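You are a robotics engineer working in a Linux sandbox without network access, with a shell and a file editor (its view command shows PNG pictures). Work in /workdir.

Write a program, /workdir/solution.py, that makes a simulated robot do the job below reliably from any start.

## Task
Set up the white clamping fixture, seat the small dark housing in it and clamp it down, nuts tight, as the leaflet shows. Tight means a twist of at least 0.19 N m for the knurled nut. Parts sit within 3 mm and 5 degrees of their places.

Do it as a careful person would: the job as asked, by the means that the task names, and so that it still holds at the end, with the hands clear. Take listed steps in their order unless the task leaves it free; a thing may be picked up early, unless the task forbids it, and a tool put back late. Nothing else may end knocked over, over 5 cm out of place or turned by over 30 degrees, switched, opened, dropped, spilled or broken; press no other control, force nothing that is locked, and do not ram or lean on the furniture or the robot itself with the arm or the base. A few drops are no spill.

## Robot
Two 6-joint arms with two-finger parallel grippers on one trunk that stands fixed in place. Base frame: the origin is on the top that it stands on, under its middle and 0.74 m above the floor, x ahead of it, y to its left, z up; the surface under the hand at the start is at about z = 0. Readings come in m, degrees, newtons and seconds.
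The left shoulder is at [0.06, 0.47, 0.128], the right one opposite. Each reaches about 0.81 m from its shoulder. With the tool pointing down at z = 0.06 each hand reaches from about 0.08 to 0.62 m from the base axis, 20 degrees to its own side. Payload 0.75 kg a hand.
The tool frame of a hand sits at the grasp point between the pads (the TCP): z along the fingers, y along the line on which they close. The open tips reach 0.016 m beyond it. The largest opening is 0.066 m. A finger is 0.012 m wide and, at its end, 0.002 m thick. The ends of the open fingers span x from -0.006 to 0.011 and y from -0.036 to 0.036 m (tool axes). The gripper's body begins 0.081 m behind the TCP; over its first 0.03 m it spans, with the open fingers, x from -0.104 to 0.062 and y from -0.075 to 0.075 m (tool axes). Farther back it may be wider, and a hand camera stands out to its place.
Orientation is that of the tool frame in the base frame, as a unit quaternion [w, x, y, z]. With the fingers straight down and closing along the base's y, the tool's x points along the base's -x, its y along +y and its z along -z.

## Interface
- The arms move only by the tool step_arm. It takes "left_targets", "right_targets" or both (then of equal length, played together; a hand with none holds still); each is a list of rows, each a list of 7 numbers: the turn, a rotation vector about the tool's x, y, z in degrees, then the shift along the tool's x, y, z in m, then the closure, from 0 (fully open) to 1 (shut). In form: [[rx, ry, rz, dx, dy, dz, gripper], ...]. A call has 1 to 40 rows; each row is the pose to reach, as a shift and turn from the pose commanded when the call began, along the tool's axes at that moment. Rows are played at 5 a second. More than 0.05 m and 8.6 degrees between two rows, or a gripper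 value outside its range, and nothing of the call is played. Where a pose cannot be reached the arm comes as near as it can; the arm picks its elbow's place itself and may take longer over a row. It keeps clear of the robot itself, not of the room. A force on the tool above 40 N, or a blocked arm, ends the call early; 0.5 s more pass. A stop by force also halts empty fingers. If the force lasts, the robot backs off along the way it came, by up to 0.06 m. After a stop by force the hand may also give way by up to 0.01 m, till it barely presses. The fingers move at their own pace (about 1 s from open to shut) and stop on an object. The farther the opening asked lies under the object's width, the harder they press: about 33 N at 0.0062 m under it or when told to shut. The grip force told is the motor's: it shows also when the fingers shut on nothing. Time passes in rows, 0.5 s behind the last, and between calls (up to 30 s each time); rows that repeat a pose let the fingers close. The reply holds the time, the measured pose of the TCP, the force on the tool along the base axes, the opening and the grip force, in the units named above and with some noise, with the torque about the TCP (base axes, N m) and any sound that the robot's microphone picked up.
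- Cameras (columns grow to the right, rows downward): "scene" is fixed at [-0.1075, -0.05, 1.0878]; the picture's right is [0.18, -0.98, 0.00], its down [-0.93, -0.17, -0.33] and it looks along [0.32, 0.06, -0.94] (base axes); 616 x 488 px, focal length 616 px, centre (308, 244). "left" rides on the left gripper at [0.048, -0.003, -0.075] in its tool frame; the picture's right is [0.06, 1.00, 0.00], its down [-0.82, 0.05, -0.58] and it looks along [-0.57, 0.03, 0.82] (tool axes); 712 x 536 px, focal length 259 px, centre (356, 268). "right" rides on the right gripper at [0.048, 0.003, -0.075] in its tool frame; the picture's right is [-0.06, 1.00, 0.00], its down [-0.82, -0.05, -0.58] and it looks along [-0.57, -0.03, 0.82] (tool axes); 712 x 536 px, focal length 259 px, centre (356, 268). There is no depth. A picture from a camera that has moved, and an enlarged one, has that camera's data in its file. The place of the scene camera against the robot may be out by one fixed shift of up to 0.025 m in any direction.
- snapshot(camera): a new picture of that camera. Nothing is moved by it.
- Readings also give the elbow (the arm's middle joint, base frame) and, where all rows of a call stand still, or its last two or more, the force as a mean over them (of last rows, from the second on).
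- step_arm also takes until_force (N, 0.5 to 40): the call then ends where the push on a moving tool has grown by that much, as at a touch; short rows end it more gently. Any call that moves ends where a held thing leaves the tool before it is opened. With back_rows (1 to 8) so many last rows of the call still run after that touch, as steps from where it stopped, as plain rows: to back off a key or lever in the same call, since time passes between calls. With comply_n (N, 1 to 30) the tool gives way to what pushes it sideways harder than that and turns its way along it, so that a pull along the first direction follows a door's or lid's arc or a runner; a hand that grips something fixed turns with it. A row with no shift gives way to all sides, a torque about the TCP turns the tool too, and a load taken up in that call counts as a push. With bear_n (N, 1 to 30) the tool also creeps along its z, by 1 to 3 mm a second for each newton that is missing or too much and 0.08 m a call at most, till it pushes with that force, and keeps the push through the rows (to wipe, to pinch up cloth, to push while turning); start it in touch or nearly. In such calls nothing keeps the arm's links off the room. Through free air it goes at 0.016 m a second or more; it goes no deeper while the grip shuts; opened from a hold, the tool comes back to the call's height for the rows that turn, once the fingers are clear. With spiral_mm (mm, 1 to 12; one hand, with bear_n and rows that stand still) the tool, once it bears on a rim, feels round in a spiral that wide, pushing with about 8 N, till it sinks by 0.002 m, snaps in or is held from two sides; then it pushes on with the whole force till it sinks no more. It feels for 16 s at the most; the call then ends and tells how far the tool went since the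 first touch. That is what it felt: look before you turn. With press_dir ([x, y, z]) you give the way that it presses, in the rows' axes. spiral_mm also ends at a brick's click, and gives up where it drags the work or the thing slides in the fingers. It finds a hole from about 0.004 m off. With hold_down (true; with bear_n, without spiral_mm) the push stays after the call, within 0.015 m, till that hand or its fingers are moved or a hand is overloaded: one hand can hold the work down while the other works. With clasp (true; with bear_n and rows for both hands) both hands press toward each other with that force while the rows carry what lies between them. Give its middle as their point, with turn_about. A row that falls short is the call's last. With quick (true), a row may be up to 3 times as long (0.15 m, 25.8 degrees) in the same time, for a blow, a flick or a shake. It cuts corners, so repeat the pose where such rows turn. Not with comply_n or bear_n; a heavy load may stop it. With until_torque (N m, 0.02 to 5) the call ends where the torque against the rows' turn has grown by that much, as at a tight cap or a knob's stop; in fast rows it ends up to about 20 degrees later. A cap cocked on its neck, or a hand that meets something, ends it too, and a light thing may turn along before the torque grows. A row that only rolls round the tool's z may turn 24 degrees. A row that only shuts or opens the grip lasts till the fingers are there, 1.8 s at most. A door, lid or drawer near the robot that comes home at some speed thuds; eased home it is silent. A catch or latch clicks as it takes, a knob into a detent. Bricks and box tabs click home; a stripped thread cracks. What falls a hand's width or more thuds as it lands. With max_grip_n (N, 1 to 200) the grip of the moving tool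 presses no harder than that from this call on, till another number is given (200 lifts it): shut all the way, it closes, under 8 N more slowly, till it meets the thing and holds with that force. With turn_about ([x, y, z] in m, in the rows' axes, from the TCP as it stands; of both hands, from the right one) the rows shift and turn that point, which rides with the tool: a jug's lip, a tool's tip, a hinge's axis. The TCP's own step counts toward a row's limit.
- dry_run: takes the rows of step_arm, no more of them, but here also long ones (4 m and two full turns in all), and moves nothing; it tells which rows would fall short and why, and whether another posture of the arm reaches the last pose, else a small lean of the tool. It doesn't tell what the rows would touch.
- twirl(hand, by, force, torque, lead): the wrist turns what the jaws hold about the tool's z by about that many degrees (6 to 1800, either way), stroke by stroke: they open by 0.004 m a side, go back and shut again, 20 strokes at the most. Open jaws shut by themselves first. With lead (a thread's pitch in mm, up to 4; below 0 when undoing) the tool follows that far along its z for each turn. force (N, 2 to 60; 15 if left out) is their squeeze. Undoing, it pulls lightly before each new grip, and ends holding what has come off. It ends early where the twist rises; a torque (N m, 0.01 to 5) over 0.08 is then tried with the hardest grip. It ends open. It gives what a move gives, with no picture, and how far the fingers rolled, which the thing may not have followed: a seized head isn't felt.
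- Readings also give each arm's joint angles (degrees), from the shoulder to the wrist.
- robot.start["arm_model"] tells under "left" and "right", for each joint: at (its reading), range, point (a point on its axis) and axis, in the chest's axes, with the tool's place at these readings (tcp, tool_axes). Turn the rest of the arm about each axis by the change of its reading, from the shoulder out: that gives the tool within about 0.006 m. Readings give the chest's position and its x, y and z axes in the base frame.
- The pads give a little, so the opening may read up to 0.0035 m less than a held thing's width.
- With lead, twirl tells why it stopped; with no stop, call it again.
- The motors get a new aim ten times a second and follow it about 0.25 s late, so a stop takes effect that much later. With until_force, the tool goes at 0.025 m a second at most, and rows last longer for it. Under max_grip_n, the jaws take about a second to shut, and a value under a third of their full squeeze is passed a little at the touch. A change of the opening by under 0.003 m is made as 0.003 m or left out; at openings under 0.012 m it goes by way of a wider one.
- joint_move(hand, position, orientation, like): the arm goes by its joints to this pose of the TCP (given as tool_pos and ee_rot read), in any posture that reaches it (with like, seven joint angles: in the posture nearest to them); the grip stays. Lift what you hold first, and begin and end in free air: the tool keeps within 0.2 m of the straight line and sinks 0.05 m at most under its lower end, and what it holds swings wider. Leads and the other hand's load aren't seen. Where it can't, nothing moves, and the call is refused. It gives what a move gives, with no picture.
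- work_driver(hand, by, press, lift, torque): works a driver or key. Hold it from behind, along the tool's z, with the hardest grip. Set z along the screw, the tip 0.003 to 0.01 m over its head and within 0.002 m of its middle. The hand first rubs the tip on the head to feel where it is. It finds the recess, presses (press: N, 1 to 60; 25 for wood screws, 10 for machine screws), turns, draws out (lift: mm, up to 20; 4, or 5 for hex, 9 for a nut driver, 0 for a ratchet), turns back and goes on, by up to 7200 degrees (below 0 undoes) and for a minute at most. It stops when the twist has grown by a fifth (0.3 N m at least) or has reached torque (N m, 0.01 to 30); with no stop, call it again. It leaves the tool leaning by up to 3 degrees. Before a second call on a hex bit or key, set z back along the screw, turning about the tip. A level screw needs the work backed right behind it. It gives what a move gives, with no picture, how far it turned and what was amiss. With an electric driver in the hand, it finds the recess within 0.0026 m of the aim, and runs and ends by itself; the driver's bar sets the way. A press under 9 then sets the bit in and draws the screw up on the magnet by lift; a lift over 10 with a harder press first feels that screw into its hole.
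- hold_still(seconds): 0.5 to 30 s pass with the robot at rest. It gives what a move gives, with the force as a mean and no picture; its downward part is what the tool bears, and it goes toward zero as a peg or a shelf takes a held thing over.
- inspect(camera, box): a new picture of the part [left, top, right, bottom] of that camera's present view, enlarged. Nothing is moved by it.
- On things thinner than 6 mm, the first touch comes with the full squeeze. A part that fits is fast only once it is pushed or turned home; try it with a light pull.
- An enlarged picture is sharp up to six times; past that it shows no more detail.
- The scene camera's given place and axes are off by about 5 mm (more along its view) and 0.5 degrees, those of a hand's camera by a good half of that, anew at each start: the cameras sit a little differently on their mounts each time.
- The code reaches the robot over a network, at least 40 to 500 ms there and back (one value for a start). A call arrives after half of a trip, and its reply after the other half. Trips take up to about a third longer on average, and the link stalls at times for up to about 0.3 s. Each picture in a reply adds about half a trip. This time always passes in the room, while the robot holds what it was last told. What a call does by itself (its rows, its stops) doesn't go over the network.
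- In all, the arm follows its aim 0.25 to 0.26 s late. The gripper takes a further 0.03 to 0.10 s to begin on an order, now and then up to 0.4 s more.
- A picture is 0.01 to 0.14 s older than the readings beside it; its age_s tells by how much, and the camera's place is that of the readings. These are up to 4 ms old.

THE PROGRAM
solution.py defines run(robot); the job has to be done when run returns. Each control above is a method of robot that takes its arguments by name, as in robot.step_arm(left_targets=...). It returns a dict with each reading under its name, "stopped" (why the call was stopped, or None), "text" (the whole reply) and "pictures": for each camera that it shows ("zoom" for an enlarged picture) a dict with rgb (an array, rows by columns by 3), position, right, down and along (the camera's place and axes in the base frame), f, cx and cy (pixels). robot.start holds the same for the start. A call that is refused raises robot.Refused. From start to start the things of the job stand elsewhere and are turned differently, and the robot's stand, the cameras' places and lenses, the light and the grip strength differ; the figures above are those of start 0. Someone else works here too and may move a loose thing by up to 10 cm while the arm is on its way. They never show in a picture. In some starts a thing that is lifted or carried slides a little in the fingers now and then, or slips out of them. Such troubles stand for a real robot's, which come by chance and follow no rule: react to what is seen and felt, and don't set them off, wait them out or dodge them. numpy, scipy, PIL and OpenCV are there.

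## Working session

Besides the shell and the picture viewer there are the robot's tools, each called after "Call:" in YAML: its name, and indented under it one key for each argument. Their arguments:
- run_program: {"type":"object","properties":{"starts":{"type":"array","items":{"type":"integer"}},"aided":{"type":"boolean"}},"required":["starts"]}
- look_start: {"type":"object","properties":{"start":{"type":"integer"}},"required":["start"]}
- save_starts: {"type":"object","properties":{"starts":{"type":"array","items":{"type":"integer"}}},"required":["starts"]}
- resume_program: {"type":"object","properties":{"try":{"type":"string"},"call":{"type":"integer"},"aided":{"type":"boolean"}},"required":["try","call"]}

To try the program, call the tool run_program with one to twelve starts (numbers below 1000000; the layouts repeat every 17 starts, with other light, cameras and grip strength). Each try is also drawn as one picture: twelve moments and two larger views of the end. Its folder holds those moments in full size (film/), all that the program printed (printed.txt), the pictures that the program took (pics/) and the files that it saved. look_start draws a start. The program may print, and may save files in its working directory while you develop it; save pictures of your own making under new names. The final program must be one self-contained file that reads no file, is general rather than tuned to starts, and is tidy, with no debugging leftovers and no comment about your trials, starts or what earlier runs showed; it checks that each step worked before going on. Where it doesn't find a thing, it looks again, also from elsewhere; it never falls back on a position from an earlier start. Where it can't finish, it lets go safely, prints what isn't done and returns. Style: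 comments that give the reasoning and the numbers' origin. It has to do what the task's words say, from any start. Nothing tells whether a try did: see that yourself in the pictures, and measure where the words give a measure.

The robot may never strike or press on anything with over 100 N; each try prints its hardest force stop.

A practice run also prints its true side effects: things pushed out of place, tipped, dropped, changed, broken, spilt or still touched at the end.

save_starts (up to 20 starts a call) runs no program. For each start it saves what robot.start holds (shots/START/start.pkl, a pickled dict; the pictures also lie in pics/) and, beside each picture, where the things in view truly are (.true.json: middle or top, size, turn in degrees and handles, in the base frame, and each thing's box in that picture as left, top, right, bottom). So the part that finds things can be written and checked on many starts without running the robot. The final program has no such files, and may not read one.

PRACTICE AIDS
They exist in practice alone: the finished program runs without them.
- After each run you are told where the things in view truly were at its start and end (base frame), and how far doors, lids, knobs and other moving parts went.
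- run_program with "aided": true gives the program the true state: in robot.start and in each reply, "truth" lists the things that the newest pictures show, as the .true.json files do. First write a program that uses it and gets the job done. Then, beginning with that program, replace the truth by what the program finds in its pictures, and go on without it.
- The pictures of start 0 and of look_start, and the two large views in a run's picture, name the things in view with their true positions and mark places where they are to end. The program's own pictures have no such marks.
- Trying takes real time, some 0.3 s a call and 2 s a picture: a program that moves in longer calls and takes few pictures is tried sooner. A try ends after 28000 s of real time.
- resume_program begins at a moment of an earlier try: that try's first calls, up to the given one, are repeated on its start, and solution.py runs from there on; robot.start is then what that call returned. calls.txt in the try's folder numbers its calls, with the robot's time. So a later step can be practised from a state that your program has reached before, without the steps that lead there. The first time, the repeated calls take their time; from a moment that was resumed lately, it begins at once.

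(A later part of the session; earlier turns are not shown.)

```bash
cd /workdir; cat src/g_bench.py src/h_plan.py
```

```text
# ---------------------------------------------------------------- what is known of the work place

class Bench:
    """Keeps the places of the fixture and the parts, takes the pictures and calibrates the arms by them."""

    def __init__(self, link):
        self.link = link
        self.arms = [Arm(link, side) for side in ('left', 'right')]
        self.mats = {name: mat_chroma(picture) for name, picture in link.robot.start['pictures'].items()}
        self.scene_lens = link.robot.start['pictures']['scene']
        self.scene_pose = camera_pose(self.scene_lens)
        self.fixture = None
        self.leaflet = pose(p=(0.12, 0.12, 0))  # in the fixture's frame
        self.sightings = []  # of the fixture: arm, joint readings, pose in the camera's frame, weight
        self.loose, self.placed = [], []
        self.mistaken = []  # finds that a close look did not bear out

    def things(self, without=()):
        """Shape and pose of all that stands on the bench."""
        fixed = [(STAND, pose())]
        if self.fixture is not None:
            fixed += [(FIXTURE, self.fixture), (STATION, self.fixture), (LEAFLET, self.fixture @ self.leaflet)]
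        return fixed + [(part.kind.shape, part.T) for part in self.loose + self.placed if part not in without and part.held is None]

    def to_come(self):
        """The housing in its seat, which will stand in the hands' way more than any other part."""
        return [(HOUSING.shape, self.fixture @ seat.T) for seat in SEATS if seat.kind is HOUSING]

    def ground(self):
        return Relief([(FIXTURE, self.fixture), (STATION, self.fixture)])

    def spare(self, kind):
        """The loose parts of a kind, no more of them than there are."""
        missing = kind.count - sum(part.kind is kind for part in self.placed)
        return sorted((part for part in self.loose if part.kind is kind), key=lambda part: (part.doubts, -part.score))[:missing]

    def lacking(self, kinds):
        return [kind for kind in kinds
                if sum(part.kind is kind and not part.doubts for part in self.spare(kind) + self.placed) < kind.count]

    # -- pictures

    def look(self, arm, point=None, width=None):
        """A picture from the hand; with a point, enlarged to show this width round it."""
        T = arm.tool() @ arm.camera_on_tool()
        window = None if point is None else View(arm.lens, T).window(point, width)
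        view = View(self.link.picture(arm.side, window), T, self.mats[arm.side])
        view.ignore(finger_shape(arm.gap), arm.tool(), view.pixels_for([0.7], place(arm.tool()))[0])
        note('view', side=arm.side, q=arm.joints(), gap=arm.gap, T=T, tool=arm.tool())  # DEV
        return view

    def overview(self, point=None, width=None):
        window = None if point is None else View(self.scene_lens, self.scene_pose).window(point, width)
        view = View(self.link.picture('scene', window), self.scene_pose, self.mats['scene'])
        note('view', side='scene', T=self.scene_pose)  # DEV
        return view

    def take_stock(self, view, kinds):
        """Adds the loose parts that a picture shows. The big, plain ones come first and then hide their lookalikes."""
        ground = self.ground()
        for shape, T in [(STAND, pose()), (LEAFLET, self.fixture @ self.leaflet)] + [(part.kind.shape, part.T) for part in self.placed]:
            view.ignore(shape, T)
        for kind in (HOUSING, PAD, SADDLE, BAR, PACKING, CUP, NUT, WASHER):
            for part in find_parts(view, kind, ground) if kind in kinds else []:
                if apply(inverse(self.fixture), place(part.T))[1] > NEXT_STATION * MM and part.T[0, 3] > BENCH_EDGE * MM:
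                    self.add(part)
            for part in self.spare(kind):
                if kind is HOUSING:
                    view.ignore(kind.shape, part.T, view.pixels_for([6], place(part.T))[0])

    def add(self, part):
        """Of two finds in one place the surer one stays."""
        part.doubts = sum(other.kind is part.kind and apart(other.T, part.T) < 0.012 for other in self.mistaken)
        part.score *= 0.5 ** part.doubts
        rivals = [other for other in self.loose if apart(part.T, other.T) < (part.kind.width + other.kind.width) / 2 * 0.8
                  + 0.015 * (part.kind is other.kind and not part.kind.round)]
        if all(part.score > other.score for other in rivals):
            self.loose = [other for other in self.loose if other not in rivals] + [part]

    def doubt(self, part):
        """Forgets a find. Should it turn up again in the same place, others are tried first."""
        self.loose.remove(part)
        self.mistaken.append(part)

    def fit_fixture(self, view, spread=(0.3 * DEG,) * 3 + (2 * MM,) * 3, reaches=(8, 5, 3, 2, 2)):
        for part in self.placed + self.spare(HOUSING):
            view.ignore(part.kind.shape, part.T)
        return fit_shape(FIXTURE, view, self.fixture, spread, reaches)

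    # -- calibration

    def measure_fingers(self, arm):
        """Where the camera really sits, from the two open fingertips in an enlarged picture."""
        tips = np.array([(3.5 * MM, side * arm.gap / 2, 16 * MM) for side in (1, -1)])
        view = self.look(arm, apply(arm.tool(), tips.mean(0)), 0.075)
        view.T = arm.mount
        view.blind[:] = 1
        for pixel, depth in zip(*view.project(tips)):
            cv2.circle(view.blind, tuple(map(int, pixel)), int(16 * MM * view.f / depth), 0, -1)
        fingers = finger_shape(arm.gap)
        fits = [fit_shape(fingers, view, pose(p=shift * MM), [0.1 * DEG] * 3 + [3 * MM] * 3, (24, 16, 10, 5, 3, 2), pose())
                for shift in box([0], (-3, 0, 3), (-4, 0, 4))]
        fit = max(fits, key=lambda fit: fit.support)
        note('fingers', side=arm.side, T=fit.T, support=fit.support)  # DEV
        if fit.support > 0.7:
            arm.tips_seen = apply(inverse(arm.mount) @ fit.T, TIP)
        return fit.support > 0.7

    def sight(self, arm, view, fit):
        """Adds a sighting of the fixture. Besides the fit's own error, each joint is taken to be off by 0.05 degrees."""
        q = arm.joints()
        play = arm.jacobian(q, apply(inverse(arm.tool(q)), place(fit.T))) * 0.05 * DEG
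        covariance = np.linalg.inv(fit.information + np.eye(6)) + play @ play.T
        self.sightings.append((arm, q, inverse(view.T) @ fit.T, np.linalg.cholesky(np.linalg.inv(covariance)).T))

    def calibrate(self):
        """Fits both arms' calibration, and the fixture's place on the bench, to all sightings."""
        def split(x):
            return dict(zip(self.arms, x[3:].reshape(2, -1))), pose(rot(Z, x[2]), (x[0], x[1], 0))

        def errors(x):
            calibrations, fixture = split(x)
            result = [(x[:3] - first[:3]) / spread[:3], x[3:] / spread[3:]]
            for arm, calibration in calibrations.items():
                camera = arm.camera_on_tool(calibration)
                if arm.tips_seen is not None:
                    result.append((apply(camera, arm.tips_seen) - TIP) / (0.3 * MM))
                own = [sighting[1:] for sighting in self.sightings if sighting[0] is arm]
                if own:
                    q, seen, weight = map(np.array, zip(*own))
                    result.append(weight @ difference(arm.tool(q, calibration) @ camera @ seen, fixture)[..., None])
            return np.concatenate([part.ravel() for part in result])

        first = np.r_[self.fixture[:2, 3], heading(self.fixture), *[arm.calibration for arm in self.arms]]
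        spread = np.r_[0.02, 0.02, 2 * DEG, Arm.SPREAD, Arm.SPREAD]
        solution = least_squares(errors, first, x_scale=spread, loss='soft_l1', f_scale=2, max_nfev=12, ftol=1e-4)
        calibrations, fixture = split(solution.x)
        change, self.fixture = fixture @ inverse(self.fixture), fixture
        self.scene_pose = change @ self.scene_pose
        for part in self.loose + self.placed:
            part.T = change @ part.T
        for arm, calibration in calibrations.items():
            arm.calibration = calibration
        note('cal', x=solution.x, cost=solution.cost, n=len(self.sightings))  # DEV


# ---------------------------------------------------------------- choosing hand, grip and posture
# Every choice gets a cost: about 1 for something awkward, infinite for what can't be done.

LEANS = np.array([0, 3, 6, 9, 13, 18, 24, 30, 37, 44, -3, -6, -9, -13, -18, -24, -30, -37, -44]) * DEG
TIP_CORNERS = np.array([(-1.5, 0, 16), (8.5, 0, 16)]) * MM
LOOK_BACK = 0.045  # the hand looks at a part from this far behind its grip
RELAY = 2.5  # the cost of putting a part down on the mat to take it anew


def grips(kind):
    """The ways to hold a part, as poses of the tool in its frame. The tool may lean about the fingers' line."""
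    leans = LEANS[np.abs(LEANS) < 20 * DEG] if kind is HOUSING else LEANS
    R = pointing_down(0, leans)
    corners = R @ TIP_CORNERS.T
    lower = TIP_CORNERS[corners[:, 2].argmin(1)]
    # A far leaning finger grips with its lower corner.
    middle = np.array([2.5, 0, 16]) * MM
    touch = (R @ (middle + 0.6 * np.clip(np.abs(leans) / (20 * DEG) - 0.5, 0, 1)[:, None] * (lower - middle))[..., None])[..., 0]
    poses = pose(R, np.c_[-touch[:, :2], kind.tips - corners[:, 2].min(1)])
    if kind is HOUSING:
        # It is wider than the hand opens, so it is taken by its wall, where the fingers' line passes over its middle.
        # The fingers follow the wall's slope; else the housing would swing by that much as it is lifted.
        sites = [pose(rot(Z, yaw * DEG), np.r_[site, 0] * MM) @ turned(pose(rot(Z, turn)), rot(X, slope * DEG), 0.112 * Z)
                 for site, yaw, slope in (((16.5, 37.7), -25.3, -11.5), ((16.5, -38), 26.5, 7.5)) for turn in (0, np.pi)]
        return np.concatenate([site @ poses for site in sites])
    return poses


def slant(tools):
    """How far the fingers are from pointing straight down."""
    return np.pi - tilt(tools)


def effort(arm, relief, tools, shifts, gap):
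    """The cost of each tool pose, and of the same poses shifted: for joints near their ends and for little room."""
    q = arm.solve(np.stack([shifted(tools, shift) for shift in shifts], -3))
    ease = arm.ease(q).min(-1)
    cost = np.where(ease < 0, np.inf, 2 * (1 - np.minimum(ease, 1)) ** 2)
    able = np.isfinite(cost)
    if able.any():
        room = relief.room(arm, q[able].reshape(-1, 6), gap).reshape(-1, len(shifts)).min(1)
        cost[able] += np.where(room < 0, np.inf, np.interp(room, Relief.MARGINS, (3, 1.5, 0.7, 0.3, 0.1, 0)))
    return cost + 0.1 * np.abs(q[..., 0, 5] - arm.joints()[5])


def picks(arm, relief, part):
    """Tool poses that grip the part, and their costs: a row for each of its grips."""
    kind, T, roll = part.kind, part.T, 0
    if kind in STRAPS and tilt(T) > 14 * DEG:
        # A strap that leans far or lies on its side is taken across its width as seen from above.
        roll = np.arctan2(T[2, 1], T[2, 2])
        corners = apply(T, kind.shape.corners)
        T = pose(rot(Z, heading(T)), np.r_[(corners.min(0) + corners.max(0))[:2] / 2, corners[:, 2].min()])
    ways, extra = [pose()], [0]
    if kind in STRAPS:
        # Rolling the hand sideways helps with its reach, and gets a finger under a leaning strap.
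        best = 0 if abs(roll) > 60 * DEG else np.clip(0.6 * roll, -20 * DEG, 20 * DEG)
        choices = list(itertools.product(np.array([0, 7, -7, 14, -14, 21, -21]) * DEG, (0, 2.5 * MM)))
        ways = [raised(turned(pose(), rot(X, angle), kind.tips * Z), lift + (kind.width / 2 + 3 * MM) * abs(np.sin(angle)))
                for angle, lift in choices]
        extra = [((angle - best) / (12 * DEG)) ** 2 + lift / (2 * MM) for angle, lift in choices]
    ways, extra = (np.array(ways)[:, None] @ kind.turns).reshape(-1, 4, 4), np.repeat(extra, len(kind.turns))
    # In a tight spot the hand may come down off the part's middle: across it, or along a strap.
    offsets = [(0, 0, 0)] + [(along, across, 0) for along in ((0, 0.014, -0.014) if kind in STRAPS else [0])
                             for across in ((0, 3.5 * MM, -3.5 * MM) if kind is not HOUSING else [0])][1:]
    all_tools, costs = [], []
    for offset in offsets:
        tools = T @ ways @ shifted(grips(kind), offset)[:, None]
        cost = effort(arm, relief, tools, (0, -LOOK_BACK * tools[..., :3, 2]), kind.gap)
        for R in part.failed_grips:
            cost = cost + 1.5 * ((axes(tools) * R).sum((-1, -2)) > 1 + 2 * np.cos(20 * DEG))
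        all_tools.append(tools)
        costs.append(cost + extra + (slant(tools) / (30 * DEG)) ** 2 + np.count_nonzero(offset))
        if costs[0].min() < 2 or arm.ease(arm.solve(tools)).max() < 0:
            break
    return np.concatenate(all_tools, 1), np.concatenate(costs, 1)


def placings(arm, relief, seat, fixture, held):
    """Tool poses that have the part in its seat, and their costs: a row for each way that it may lie in the hand."""
    kind = seat.kind
    tools = fixture @ seat.T @ kind.turns @ inverse(held)[:, None]
    cost = effort(arm, relief, tools, np.outer(np.linspace(seat.release, seat.hover, 3), Z), min(kind.width + 8 * MM, arm.OPENING))
    sideways = 0 if kind is HOUSING else np.abs(tools[..., 2, 1]) / np.sin(8 * DEG)
    return tools, cost + (slant(tools) / (18 * DEG)) ** 2 + sideways ** 2


def round_stud(bench, nut, z, arms):
    """Of these arms the best, and its most upright pose with the fingertips at this level round a nut's stud."""
    relief, middle, options = Relief(bench.things(without=[nut])), np.r_[nut.T[:2, 3], z + 0.008], []
    for arm in arms:
        R = pointing_down(np.arctan2(*(middle - arm.shoulder)[1::-1]), np.arange(0, 25) * DEG)
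        tools = pose(R, middle - 0.008 * R[..., 2])
        options.append((arm, *cheapest(tools, effort(arm, relief, tools, [0], NUT.gap) + (slant(tools) / (5 * DEG)) ** 2)))
    arm, T, cost = min(options, key=lambda option: option[2])
    if not np.isfinite(cost):
        raise Trouble('no hand gets at a nut from above')
    return arm, T


def cheapest(tools, cost):
    index = np.unravel_index(cost.argmin(), cost.shape)
    return tools[index], cost[index]


def choose(bench, seat):
    """The arm and the part for a seat, what each of its grips costs later on, and which arm seats such a part best."""
    relief, held = Relief(bench.things()), inverse(grips(seat.kind))
    later = {arm: placings(arm, relief, seat, bench.fixture, held)[1].min(1) for arm in bench.arms}
    seater = min(bench.arms, key=lambda arm: later[arm].min())
    options = []
    for part in bench.spare(seat.kind):
        relief = Relief(bench.things(without=[part]))
        for arm in bench.arms:
            onward = np.minimum(later[arm], later[seater].min() + RELAY)
            cost = (picks(arm, relief, part)[1].min(1) + onward).min() + 10 * (arm is part.handed_over_by) + 6 * part.doubts
            options.append((cost, arm, part, onward))
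    cost, arm, part, onward = min(options, key=lambda option: option[0], default=(np.inf,) * 4)
    if not np.isfinite(cost):
        for part in bench.spare(seat.kind):
            bench.doubt(part)
        raise Trouble(f'no way to bring a {seat.kind.name} to its place')
    return arm, part, onward, seater, later[seater]


def hemmed_in(bench):
    """Of the parts that come after the housing, those that will be much harder to get at once it is seated."""
    housing, found = bench.spare(HOUSING), []
    for part in [part for kind in (BAR, WASHER, NUT) for part in bench.spare(kind) if apart(part.T, bench.fixture) < 0.22]:
        now = Relief(bench.things(without=[part]))
        then = Relief(bench.things(without=[part] + housing) + bench.to_come())
        cost, arm = min(((picks(arm, now, part)[1].min(), arm) for arm in bench.arms), key=lambda option: option[0])
        if min(picks(arm, then, part)[1].min() for arm in bench.arms) > cost + RELAY:
            found.append((arm, part))
    return found


def resting_place(bench, arm, taker, onward=0):
    """A tool pose that stands the held part on free mat, where the taker can get at it with a grip that suits it later on."""
    part, relief, later = arm.part, Relief(bench.things()), Relief(bench.things() + bench.to_come())
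    kind = part.kind
    spots = box(np.arange(0.08, 0.5, 0.01), np.arange(-0.42, 0.43, 0.01), [0])
    from_any, from_tall = (cv2.distanceTransform((later.maps[0] <= level).astype(np.uint8), cv2.DIST_L2, 5)[tuple(later.cells(spots).T)]
                           * later.CELL for level in (0, LOW - 0.01))
    free = np.minimum(from_any - (kind.foot + kind.width / 2) / 2, from_tall - kind.size / 2)
    crowded = np.where(free < 0.006, np.inf, 2 * np.clip(1 - free / 0.04, 0, 1) ** 2 + np.clip(1.5 - from_tall / 0.08, 0, 1) ** 2)
    rough = crowded + length(spots - place(part.T))
    for hand in (arm, taker):
        outward = np.arctan2(*(spots - hand.shoulder)[:, 1::-1].T)
        rough += np.clip(1.5 - hand.ease(hand.solve(pose(pointing_down(outward), spots + 0.06 * Z))), 0, None)

    # A strap that lies rolled in the hand needn't be set down level: from up to 50 degrees it falls flat.
    rolls = np.array([0, 15, -15, 30, -30, 42, -42, 50, -50] if kind in STRAPS else [0]) * DEG
    yaws = pose(rot(Z, np.arange(0, 360, 15) * DEG))
    tools = yaws @ pose(rot(X, rolls))[:, None] @ inverse(part.held)
    lowest = np.vstack([apply(part.held, kind.shape.corners), *[TIP_CORNERS + k * arm.gap / 2 * Y for k in (1, -1)]])
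    tools = raised(tools, -apply(tools, lowest)[..., 2].min(-1))
    extra = (rolls[:, None] / (25 * DEG)) ** 2 + (tools[..., 2, 1] / np.sin(25 * DEG)) ** 2
    takes = yaws[:1 if kind.round else None, None, None] @ kind.turns[:, None] @ grips(kind)
    footprint = kind.shape.skin[kind.shape.skin[:, 2] < LOW] * (1, 1, 0)
    options = []
    while len(options) < 8 and np.isfinite(rough.min()):
        best = rough.argmin()
        spot, cost = spots[best], crowded[best] + length(spots[best] - place(part.T))
        rough[length(spots - spot) < 0.015] = np.inf
        under = later.maps[3][tuple(np.moveaxis(later.cells(apply(yaws, footprint) + spot), -1, 0))]  # with 6 mm to spare
        there = shifted(tools, spot)
        cost = cost + np.where(under.any(1), np.inf, 0) + extra + effort(arm, relief, there, (0, 0.03 * Z), kind.width + 9 * MM)
        if np.isfinite(cost.min()):
            taking = effort(taker, later, shifted(takes, spot), (0, 0.03 * Z), kind.gap) + (slant(takes) / (30 * DEG)) ** 2
            options.append(cheapest(there, cost + (taking + np.minimum(onward, 2 * RELAY)).min((1, 2))))
            options = [option for option in options if np.isfinite(option[1])]
    if not options:
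        raise Trouble(f'no place to put the {kind.name} down')
    return min(options, key=lambda option: option[1])[0]


def viewpoint(bench, point, distance):
    """An arm, and a pose from which its camera has the point just in front of the fingertips."""
    relief = Relief(bench.things())
    tools = shifted(WASHER.turns @ grips(WASHER)[:, None] @ pose(p=-distance * Z), point)
    options = [(arm, *cheapest(tools, effort(arm, relief, tools, [0], 0.066) + (slant(tools) / (20 * DEG)) ** 2)) for arm in bench.arms]
    arm, T, cost = min(options, key=lambda option: option[2])
    return (arm, T) if np.isfinite(cost) else (None, None)
```

```bash
cd /workdir; cat src/i_job.py
```

```text
# ---------------------------------------------------------------- the job

class Job:
    def __init__(self, robot):
        self.link = Link(robot)
        self.bench = Bench(self.link)
        self.parked = set()
        self.seated = {}
        self.lost_near = None
        self.steps = [('find the fixture and the parts', 'get_ready')]
        for seat in SEATS:
            if seat.kind is HOUSING:
                self.steps.append(('make room round the housing', 'clear_the_way'))
            self.steps.append((f'put on a {seat.kind.name}', 'fill', seat))
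            if seat.kind is NUT:
                self.steps.append(('run a nut down', 'run_down', seat))
        self.steps += [('tighten a nut', 'tighten', seat) for seat in SEATS if seat.kind is NUT]
        self.steps.append(('take the hands away', 'withdraw'))

    # -- moving

    def checked(self, arm, stopped):
        """Raises Trouble if a move was cut short or the part in the hand is gone."""
        if arm.part is not None and (arm.gap < 0.3 * min(arm.part.kind.width, 0.012) or 'left the' in (stopped or '')):
            part, arm.part = arm.part, None
            self.bench.loose.remove(part)
            self.lost_near = place(arm.tool()) * (1, 1, 0)
            raise Trouble(f'the {part.kind.name} slipped out of the hand ({stopped})')
        if stopped:
            raise Trouble(f'the {arm.side} arm stopped: {stopped}')

    def line(self, arm, T, step=0.02, **options):
        self.checked(arm, arm.line(T, step, **options))

    def travel(self, arm, T, gap=None):
        """Takes the tool to a pose by a free way. Only one arm is out at a time; the other waits beside its foot."""
        for other in self.bench.arms:
            if other is not arm and self.parked:
                self.park(other)
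        self.parked.discard(arm)
        arm.renew_aim()
        self.checked(arm, arm.follow(Relief(self.bench.things()).route(arm, arm.within(arm.solve(T))), gap=gap))

    def park(self, arm):
        if arm not in self.parked:
            arm.renew_aim()
            T = pose(pointing_down(arm.outward * 10 * DEG), (0.28, arm.outward * 0.52, 0.28))
            self.checked(arm, arm.follow(Relief(self.bench.things()).route(arm, arm.solve(T))))
            self.parked.add(arm)

    # -- getting to know the bench

    def get_ready(self):
        bench = self.bench
        for arm in bench.arms:
            self.park(arm)
            bench.measure_fingers(arm)
        view = bench.overview()
        fit = find_fixture(view)
        if fit.support < 0.55:
            raise Trouble('the fixture is not to be seen')
        bench.fixture = pose(rot(Z, heading(fit.T)), place(fit.T) * (1, 1, 0))
        view.T = bench.scene_pose = bench.fixture @ inverse(fit.T) @ view.T
        leaflet = find_leaflet(view, bench.fixture)
        if leaflet.support > 0.6:
            bench.leaflet = inverse(bench.fixture) @ leaflet.T
        for arm in bench.arms:
            self.calibrate(arm)
        self.search(KINDS)
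        note('stock', parts=[(p.kind.name, p.T, p.score) for p in bench.loose], fixture=bench.fixture)  # DEV

    def calibrate(self, arm):
        """Looks at the fixture from six quite different postures, and learns from that where the hand truly is."""
        bench, good = self.bench, 0
        # Turn of the waist from the fixture, how far short of it and how high the wrist is, and the camera's yaw.
        for side, short, height, yaw in ((0, 0.04, 0.5, 0), (-16, 0.03, 0.43, 10), (0, 0.2, 0.4, -50),
                                         (16, 0.02, 0.44, -90), (-6, 0.03, 0.43, -160), (4, 0.02, 0.46, 45)):
            middle = apply(bench.fixture, 0.05 * Z)
            way = (middle - arm.shoulder) * (1, 1, 0)
            radius = min(length(way), np.sqrt(0.6 ** 2 - (height - arm.shoulder[2]) ** 2)) - short
            wrist = (arm.shoulder + radius * rot(Z, side * arm.outward * DEG) @ unit(way)) * (1, 1, 0) + height * Z
            R = pointing(middle - wrist, heading(bench.fixture) + yaw * arm.outward * DEG)
            T = pose(R, wrist + arm.HAND * R[:, 2])
            if Relief(bench.things()).room(arm, arm.within(arm.solve(T))[None], arm.gap)[0] < 0.015:
                continue
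            self.travel(arm, T)
            view = bench.look(arm)
            fit = bench.fit_fixture(view, [3 * DEG] * 3 + [0.02] * 3, (24, 16, 12, 8, 5, 3, 2))
            if fit.support < 0.65 or not good:
                fit = max(fit, find_fixture(view, bench.fixture), key=lambda fit: fit.support)
            if fit.support > 0.6 and fit.points > 150:
                bench.sight(arm, view, fit)
                bench.calibrate()
                good += 1
        if good < 3:
            raise Trouble(f'the {arm.side} hand does not see the fixture')

    def search(self, kinds, near=None):
        """Looks for the missing parts of these kinds: with the scene camera, then with the hands from place to place."""
        bench = self.bench
        for arm in bench.arms:
            self.park(arm)
        for point in box((0.12, 0.42), (-0.42, -0.14, 0.14, 0.42), [0]):
            bench.take_stock(bench.overview(point, 0.42), kinds)
        # First where the robot's head, the studs and the housing hide most from the scene camera.
        places = np.vstack([box([0.1], (0.12, -0.12), [0]), apply(bench.fixture, box([0.11], (0.1, -0.2), [0])),
                            box((0.2, 0.42), (0.35, -0.35, 0.1, -0.1, 0.5, -0.5), [0]), box([0.03], (0.28, -0.28), [0])])
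        if near is not None:
            places = np.vstack([near, places[length(places - near).argsort()]])
        for point in places:
            if not bench.lacking(kinds):
                break
            arm, T = viewpoint(bench, point, 0.19)
            if arm is not None:
                self.travel(arm, T, arm.OPENING)
                bench.take_stock(bench.look(arm), bench.lacking(kinds))

    # -- handling a part

    def look_at_load(self, arm, anew=False):
        """Measures how the part lies in the hand; it may have turned as the fingers shut, or slid since."""
        part, tool = arm.part, arm.tool()
        kind, T = part.kind, tool @ part.held
        view = self.bench.look(arm, apply(T, kind.height * Z), min(1.15 * kind.size + 0.02, 0.17))
        # Between the pads it can turn about the fingers' line and slide along them, and little else.
        grip = apply(tool, TIP - 0.003 * Z)
        freedom = np.block([[axes(tool), np.zeros((3, 3))], [np.cross(axes(tool).T, place(T) - grip).T, axes(tool)]])
        freedom = freedom * np.r_[np.array([4, 6, 3]) * DEG, np.array([3, 0.5, 1.5]) * MM]
        spread = freedom @ freedom.T
        fit = fit_part(view, kind, [T], spread)
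        if fit.support < 0.75:
            changes = [(0, turn, 0, shift, 0, 0) for turn, shift in ((1.2, 0), (-1.2, 0), (3, 0), (-3, 0), (0, 1.3), (0, -1.3))]
            guesses = [nudged(T, freedom @ change) for change in np.array(changes)]
            if anew and kind is not HOUSING:
                roll = np.arctan2(part.held[1, 2], -part.held[2, 2])
                guesses += [turned(T, rot(tool[:3, 0], flat - roll), apply(T, kind.height / 2 * Z))
                            for flat in ([0] if abs(roll) < 14 * DEG else [0, roll / 2, np.sign(roll) * np.pi / 2])]
            fit = max(fit, fit_part(view, kind, guesses, spread), key=lambda fit: fit.support)
        note('load', kind=kind.name, before=part.held, after=inverse(tool) @ fit.T, support=fit.support, gap=arm.gap)  # DEV
        if fit.support > 0.35:
            part.held = inverse(tool) @ fit.T
        part.T = tool @ part.held
        return fit.support > 0.35

    def look_closely(self, arm, part):
        """Renews the pose of the part in front of the hand."""
        bench, kind = self.bench, part.kind
        view = bench.look(arm, apply(part.T, kind.height * Z), kind.size + 0.04)
        found = [seen for seen in find_parts(view, kind, bench.ground(), True, 0.2 * (kind.sure > 0.55)) if apart(seen.T, part.T) < 0.025]
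        if not found and kind is HOUSING:
            found = [seen for seen in [fit_part(view, kind, [part.T], [0.02, 0.02, 0.1, 0.005, 0.005, 0.004])] if seen.support > 0.6]
        if not found:
            bench.doubt(part)
            self.lost_near = place(part.T) * (1, 1, 0)
            bench.take_stock(bench.look(arm), [kind])
            raise Trouble(f'the {kind.name} is not where it was seen')
        note('pick', kind=kind.name, before=part.T, after=found[0].T, tool=arm.tool())  # DEV
        part.T, part.doubts, part.score = found[0].T, 0, max(part.score, 1)

    def come_down(self, arm, z):
        """Lowers the fingertips to this level, and eases off if they press on what lies there."""
        for _ in range(3):
            drop = apply(arm.tool(), TIP)[2] - z
            if drop > 1.2 * MM and arm.read('contact_force')[2] < 5:
                arm.line(raised(arm.tool(), -drop), 0.008, free=False)
        for _ in range(3):
            if arm.read('contact_force')[2] > 14:  # more than the joints' friction shows
                arm.line(raised(arm.tool(), 0.5 * MM), free=False)

    def pick(self, arm, part, onward):
        """onward: what each of the part's grips will cost later on."""
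        bench, kind = self.bench, part.kind
        for attempt in range(3):
            tools, cost = picks(arm, Relief(bench.things(without=[part])), part)
            T, cost = cheapest(tools, cost + onward[:, None])
            if not np.isfinite(cost):
                raise Trouble(f'the {arm.side} hand can not get at the {kind.name}')
            behind = T @ pose(p=-LOOK_BACK * Z)
            move = difference(behind, arm.tool())
            if attempt and length(move[3:]) < 0.015 and length(move[:3]) < 12 * DEG:
                break
            part.failed_grips.append(axes(T))  # till it has worked
            self.travel(arm, behind, arm.OPENING if kind is HOUSING else kind.gap)
            part.failed_grips.pop()
            self.look_closely(arm, part)
        part.failed_grips.append(axes(T))
        # Stop just over the part, correct, then go down.
        over = kind.height - kind.tips + 3 * MM
        self.line(arm, raised(T, over), gap=kind.gap)
        arm.trim(raised(T, over), TIP, 0.7 * MM if kind.round else 1.2 * MM)
        # Heights are known to some 2 mm only. So for a thin part the tips aim lower, and stop on what it lies on.
        self.come_down(arm, apply(T, TIP)[2] - max(0, 6.5 * MM - (kind.height - kind.tips)))
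        if arm.grip(kind.width - 4 * MM if kind is PAD else 0):
            arm.line(raised(arm.tool(), 1 * MM), free=False)
            arm.grip(kind.width - 4 * MM if kind is PAD else 0)
        note('grip', kind=kind.name, want=T, got=arm.tool(), gap=arm.gap, force=arm.read('grasp_force'), F=arm.read('contact_force'))  # DEV
        if not 0.3 * min(kind.width, 0.012) < arm.gap < kind.width + 5 * MM or arm.read('grasp_force') < 3:
            raise Trouble(f'the fingers shut to {arm.gap / MM:.0f} mm on the {kind.name}')
        part.failed_grips.pop()
        held = inverse(arm.tool()) @ part.T
        middle = apply(held, kind.height / 2 * Z) if kind is not HOUSING else apply(held, apply(inverse(part.T) @ T, TIP))
        arm.part, part.held = part, shifted(held, -middle[1] * Y)
        self.line(arm, raised(arm.tool(), 0.015), 0.008, free=False)
        self.line(arm, raised(arm.tool(), 0.03 if kind is HOUSING else 0.015))
        self.look_at_load(arm, anew=True)

    def let_go(self, arm, rise):
        """Opens the fingers a little and draws them up."""
        part, arm.part = arm.part, None
        part.T, part.held = arm.tool() @ part.held, None
        arm.grip(HOUSING.gap if part.kind is HOUSING else min(arm.gap + 9 * MM, arm.OPENING))
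        self.line(arm, raised(arm.tool(), rise), free=False)
        return part

    def put_down(self, arm, taker, onward=0):
        T = resting_place(self.bench, arm, taker, onward)
        self.travel(arm, raised(T, 0.025))
        held = arm.part.held
        self.look_at_load(arm)
        T = T @ held @ inverse(arm.part.held)
        T = raised(T, -min(apply(T @ arm.part.held, arm.part.kind.shape.corners)[:, 2].min(), apply(T, TIP_CORNERS)[:, 2].min()))
        self.line(arm, raised(T, 0.008), 0.01)
        self.come_down(arm, apply(T, TIP)[2])
        part = self.let_go(arm, 0.03)
        part.T = pose(rot(Z, heading(part.T)), place(part.T) * (1, 1, 0))
        part.handed_over_by, part.failed_grips = None if taker is arm else arm, []

    def aim_at(self, arm, seat, fixture):
        """The tool pose, nearest to the present one, that has the held part in its seat."""
        part, goal = arm.part, fixture @ seat.T
        turn = wrap(heading(arm.tool() @ part.held) - heading(goal), 2 * np.pi / len(seat.kind.turns))
        yaw = heading(arm.tool() @ part.held) - heading(goal) - (0 if seat.kind.round else turn)
        return goal @ pose(rot(Z, yaw)) @ inverse(part.held)

    def insert(self, arm, seat, T):
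        bench, part, kind = self.bench, arm.part, seat.kind
        self.travel(arm, raised(T, seat.hover))
        for attempt in range(5):
            self.look_at_load(arm)
            view = bench.look(arm)
            view.ignore(kind.shape, part.T)
            fit = bench.fit_fixture(view)
            fixture = fit.T if fit.support > 0.5 else bench.fixture
            T = self.aim_at(arm, seat, fixture)
            note('aim', kind=kind.name, fixture=bench.fixture, local=fit.T, support=fit.support, points=fit.points, T=T)  # DEV
            if length(difference(raised(T, seat.hover), arm.tool())[3:5]) > 4 * MM:
                self.line(arm, raised(T, seat.hover))
            self.line(arm, raised(T, seat.entry + 4 * MM), 0.008)
            if kind is HOUSING:
                self.look_at_load(arm)
                T = self.aim_at(arm, seat, fixture)
            # Later tries feel round the place, in case the pictures are misread in the same way each time.
            arm.trim(shifted(T, (attempt > 1) * 1.2 * MM * rot(Z, 2.1 * attempt) @ X), place(part.held), 0.45 * MM)

            def height():
                return (arm.tool() @ part.held)[2, 3] - (fixture @ seat.T)[2, 3]

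            inside = max(seat.entry - 9 * MM, seat.release)
            self.line(arm, raised(arm.tool(), inside - height()), 0.004, free=False)
            note('enter', kind=kind.name, short=height() - inside, off=difference(arm.tool() @ part.held, T @ part.held), force=arm.read('contact_force'))  # DEV
            if height() < inside + 3.5 * MM:
                break
            self.line(arm, raised(arm.tool(), seat.hover - height()), free=False)
        else:
            raise Trouble(f'the {kind.name} does not go in')
        if inside > seat.release:
            self.line(arm, raised(T, seat.release), 0.012, free=False)
        note('seated', kind=kind.name, short=height() - seat.release, off=difference(arm.tool() @ part.held, T @ part.held), force=arm.read('contact_force'))  # DEV
        self.let_go(arm, min(seat.hover, seat.entry + 0.02) - seat.release + 0.01)
        self.confirm(arm, part, seat)

    def locate(self, arm, part, goal):
        """Fits a part that has been let go near this pose. The fixture, seen from the same spot, refines the calibration."""
        bench, kind = self.bench, part.kind
        arm.grip(arm.OPENING)
        view = bench.look(arm)
        view.ignore(kind.shape, bench.fixture @ goal)
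        fit = bench.fit_fixture(view)
        if fit.support > 0.6 and fit.points > 100:
            bench.sight(arm, view, fit)
            bench.calibrate()
        goal = bench.fixture @ goal
        view = bench.look(arm, apply(goal, kind.height * Z), min(1.15 * kind.size + 0.02, 0.17))
        fit = fit_part(view, kind, [goal], [0.05, 0.05, 0.03, 0.001, 0.001, 0.004])
        note('confirm', kind=kind.name, support=fit.support, error=difference(fit.T, goal), points=fit.points)  # DEV
        return fit

    def confirm(self, arm, part, seat):
        """Checks in a picture that the part is in its seat."""
        bench, kind = self.bench, seat.kind
        goal = raised(seat.T, THREAD_START - seat.T[2, 3]) if kind is NUT else seat.T
        part.T = bench.fixture @ goal
        fit = self.locate(arm, part, goal)
        error = difference(fit.T, bench.fixture @ goal)
        bench.loose.remove(part)
        if kind is not PAD and (fit.support < 0.3 or length(error[3:]) > 4 * MM):
            print('unconfirmed', kind.name, round(fit.support, 2), (error / MM).round(1))  # DEV
        part.T = bench.fixture @ goal
        bench.placed.append(part)
        self.seated[seat] = part

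    def fill(self, seat):
        """Brings one part to its seat, by way of the mat if no single grip does for both ends."""
        bench, kind = self.bench, seat.kind
        for _ in range(4):
            if all(part.doubts for part in bench.spare(kind)):
                self.search([kind], self.lost_near)
            arm, part, onward, seater, later = choose(bench, seat)
            self.pick(arm, part, onward)
            T, cost = cheapest(*placings(arm, Relief(bench.things()), seat, bench.fixture, part.held[None]))
            note('plan', kind=kind.name, side=arm.side, cost=cost, relay=later.min() + RELAY, slant=slant(T))  # DEV
            if cost <= later.min() + RELAY + 0.5:
                return self.insert(arm, seat, T)
            self.put_down(arm, seater, later)
        raise Trouble(f'no grip of the {kind.name} suits its place')

    def clear_the_way(self):
        for arm, part in hemmed_in(self.bench):
            self.pick(arm, part, np.zeros(len(grips(part.kind))))
            self.put_down(arm, arm)

    # -- nuts

    def turn_nut(self, nut, angle, twist, extra=0):
        """Turns a nut down by this angle, or till it takes this twist and then by the extra angle. Returns whether it did take it.

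        The wrist alone turns, stroke by stroke, while the nut slides down between the pads. (The robot's own twirl
        lets this soft arm sink with every stroke.)
        """
        arm, T = round_stud(self.bench, nut, THREAD_START - 2 * MM, self.bench.arms)
        _, above = round_stud(self.bench, nut, THREAD_START + NUT.height + 8 * MM, [arm])
        self.travel(arm, above, NUT.gap)
        arm.trim(above, TIP * Z, 1.2 * MM)
        self.line(arm, T, 0.008)
        arm.trim(T, 0.008 * Z, 0.7 * MM)
        end, stopped = 160 * DEG, None
        while angle > DEG and not stopped:
            self.checked(arm, arm.play([arm.aim] + [arm.spun(-end)] * 3, [NUT.gap] * 3 + [0]))
            if abs(arm.gap - NUT.width) > 5 * MM:
                raise Trouble(f'the fingers shut to {arm.gap / MM:.0f} mm on a nut')
            stopped = arm.play([arm.spun(min(angle - end, end - extra))], until_torque=twist)
            stroke = arm.joints()[5] + end
            angle -= stroke
            nut.T = raised(nut.T, -THREAD_LEAD * stroke / (2 * np.pi))
            note('stroke', left=angle / DEG, tip=apply(arm.tool(), TIP * Z) / MM, slant=slant(arm.tool()) / DEG, gap=arm.gap / MM, F=arm.read('contact_force'), M=arm.read('moment')[2])  # DEV
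        if stopped and 'torque' not in stopped:
            self.checked(arm, stopped)
        if stopped and extra:
            self.checked(arm, arm.play(np.linspace(arm.aim, arm.spun(arm.aim[5] + extra), 5)[1:]))
            note('extra', gap=arm.gap / MM, F=arm.read('contact_force'), M=arm.read('moment')[2])  # DEV
        arm.grip(NUT.gap)
        self.checked(arm, arm.follow(arm.straight(pose(axes(above) @ rot(Z, arm.joints()[5] - arm.solve(above)[5]), place(above))), 0.015, free=False))
        return bool(stopped)

    def run_down(self, seat):
        """A bar rocks on the housing's tube. So its first nut only goes down to where the bar is level; the second draws it tight."""
        nut, level = self.seated[seat], seat.T[2, 3]
        second = sum(other.kind is NUT and other.T[1, 3] == seat.T[1, 3] for other in self.seated) == 2
        # The turns are counted from the thread's start; that tells the nut's height better than a picture from above.
        tight = self.turn_nut(nut, 2 * np.pi * (nut.T[2, 3] - level + 3 * MM * second) / THREAD_LEAD, 0.22)
        note('nut', z=nut.T[2, 3] / MM, tight=tight)  # DEV
        if nut.T[2, 3] > level + 2 * MM or second and not tight:
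            raise Trouble('a nut does not go down as it should')

    def tighten(self, seat):
        """0.19 N m are asked for. Stopping at 0.27 leaves room for the reading's error, and a last 15 degrees add some 0.1."""
        if not self.turn_nut(self.seated[seat], 900 * DEG, 0.27, 15 * DEG):
            raise Trouble('a nut does not get tight')

    # -- the whole job

    def recover(self):
        """Frees the hands after a step has gone wrong."""
        for arm in self.bench.arms:
            if arm not in self.parked:
                if arm.part is None:
                    arm.grip(min(arm.gap + 0.012, arm.OPENING))
                arm.line(raised(arm.tool(), 0.03), free=False)
                if arm.part is not None:
                    self.put_down(arm, arm)

    def persist(self, step, *arguments, tries=5):
        for attempt in range(tries):
            try:
                if attempt:
                    self.recover()
                return step(*arguments)
            except Trouble as trouble:
                if attempt == tries - 1:
                    raise
                print(f'Trying again: {trouble}.')

    def give_up(self, trouble):
        left = collections.Counter(step[0] for step in self.steps)
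        print(f'Giving up: {trouble}. Not done:', '; '.join(what + f' ({n} times)' * (n > 1) for what, n in left.items()) + '.')
        for step in (self.recover, self.withdraw):
            try:
                self.persist(step, tries=2)
            except Trouble as trouble:
                print(f'The hands are not clear: {trouble}.')

    def withdraw(self):
        for arm in self.bench.arms:
            self.park(arm)

    def work(self):
        while self.steps:
            checkpoint(self, self.steps[0][0])  # DEV
            _, step, *arguments = self.steps[0]
            self.persist(getattr(self, step), *arguments)
            self.steps.pop(0)


def run(robot):
    job = Job(robot)
    try:
        job.work()
    except Trouble as trouble:
        job.give_up(trouble)
```

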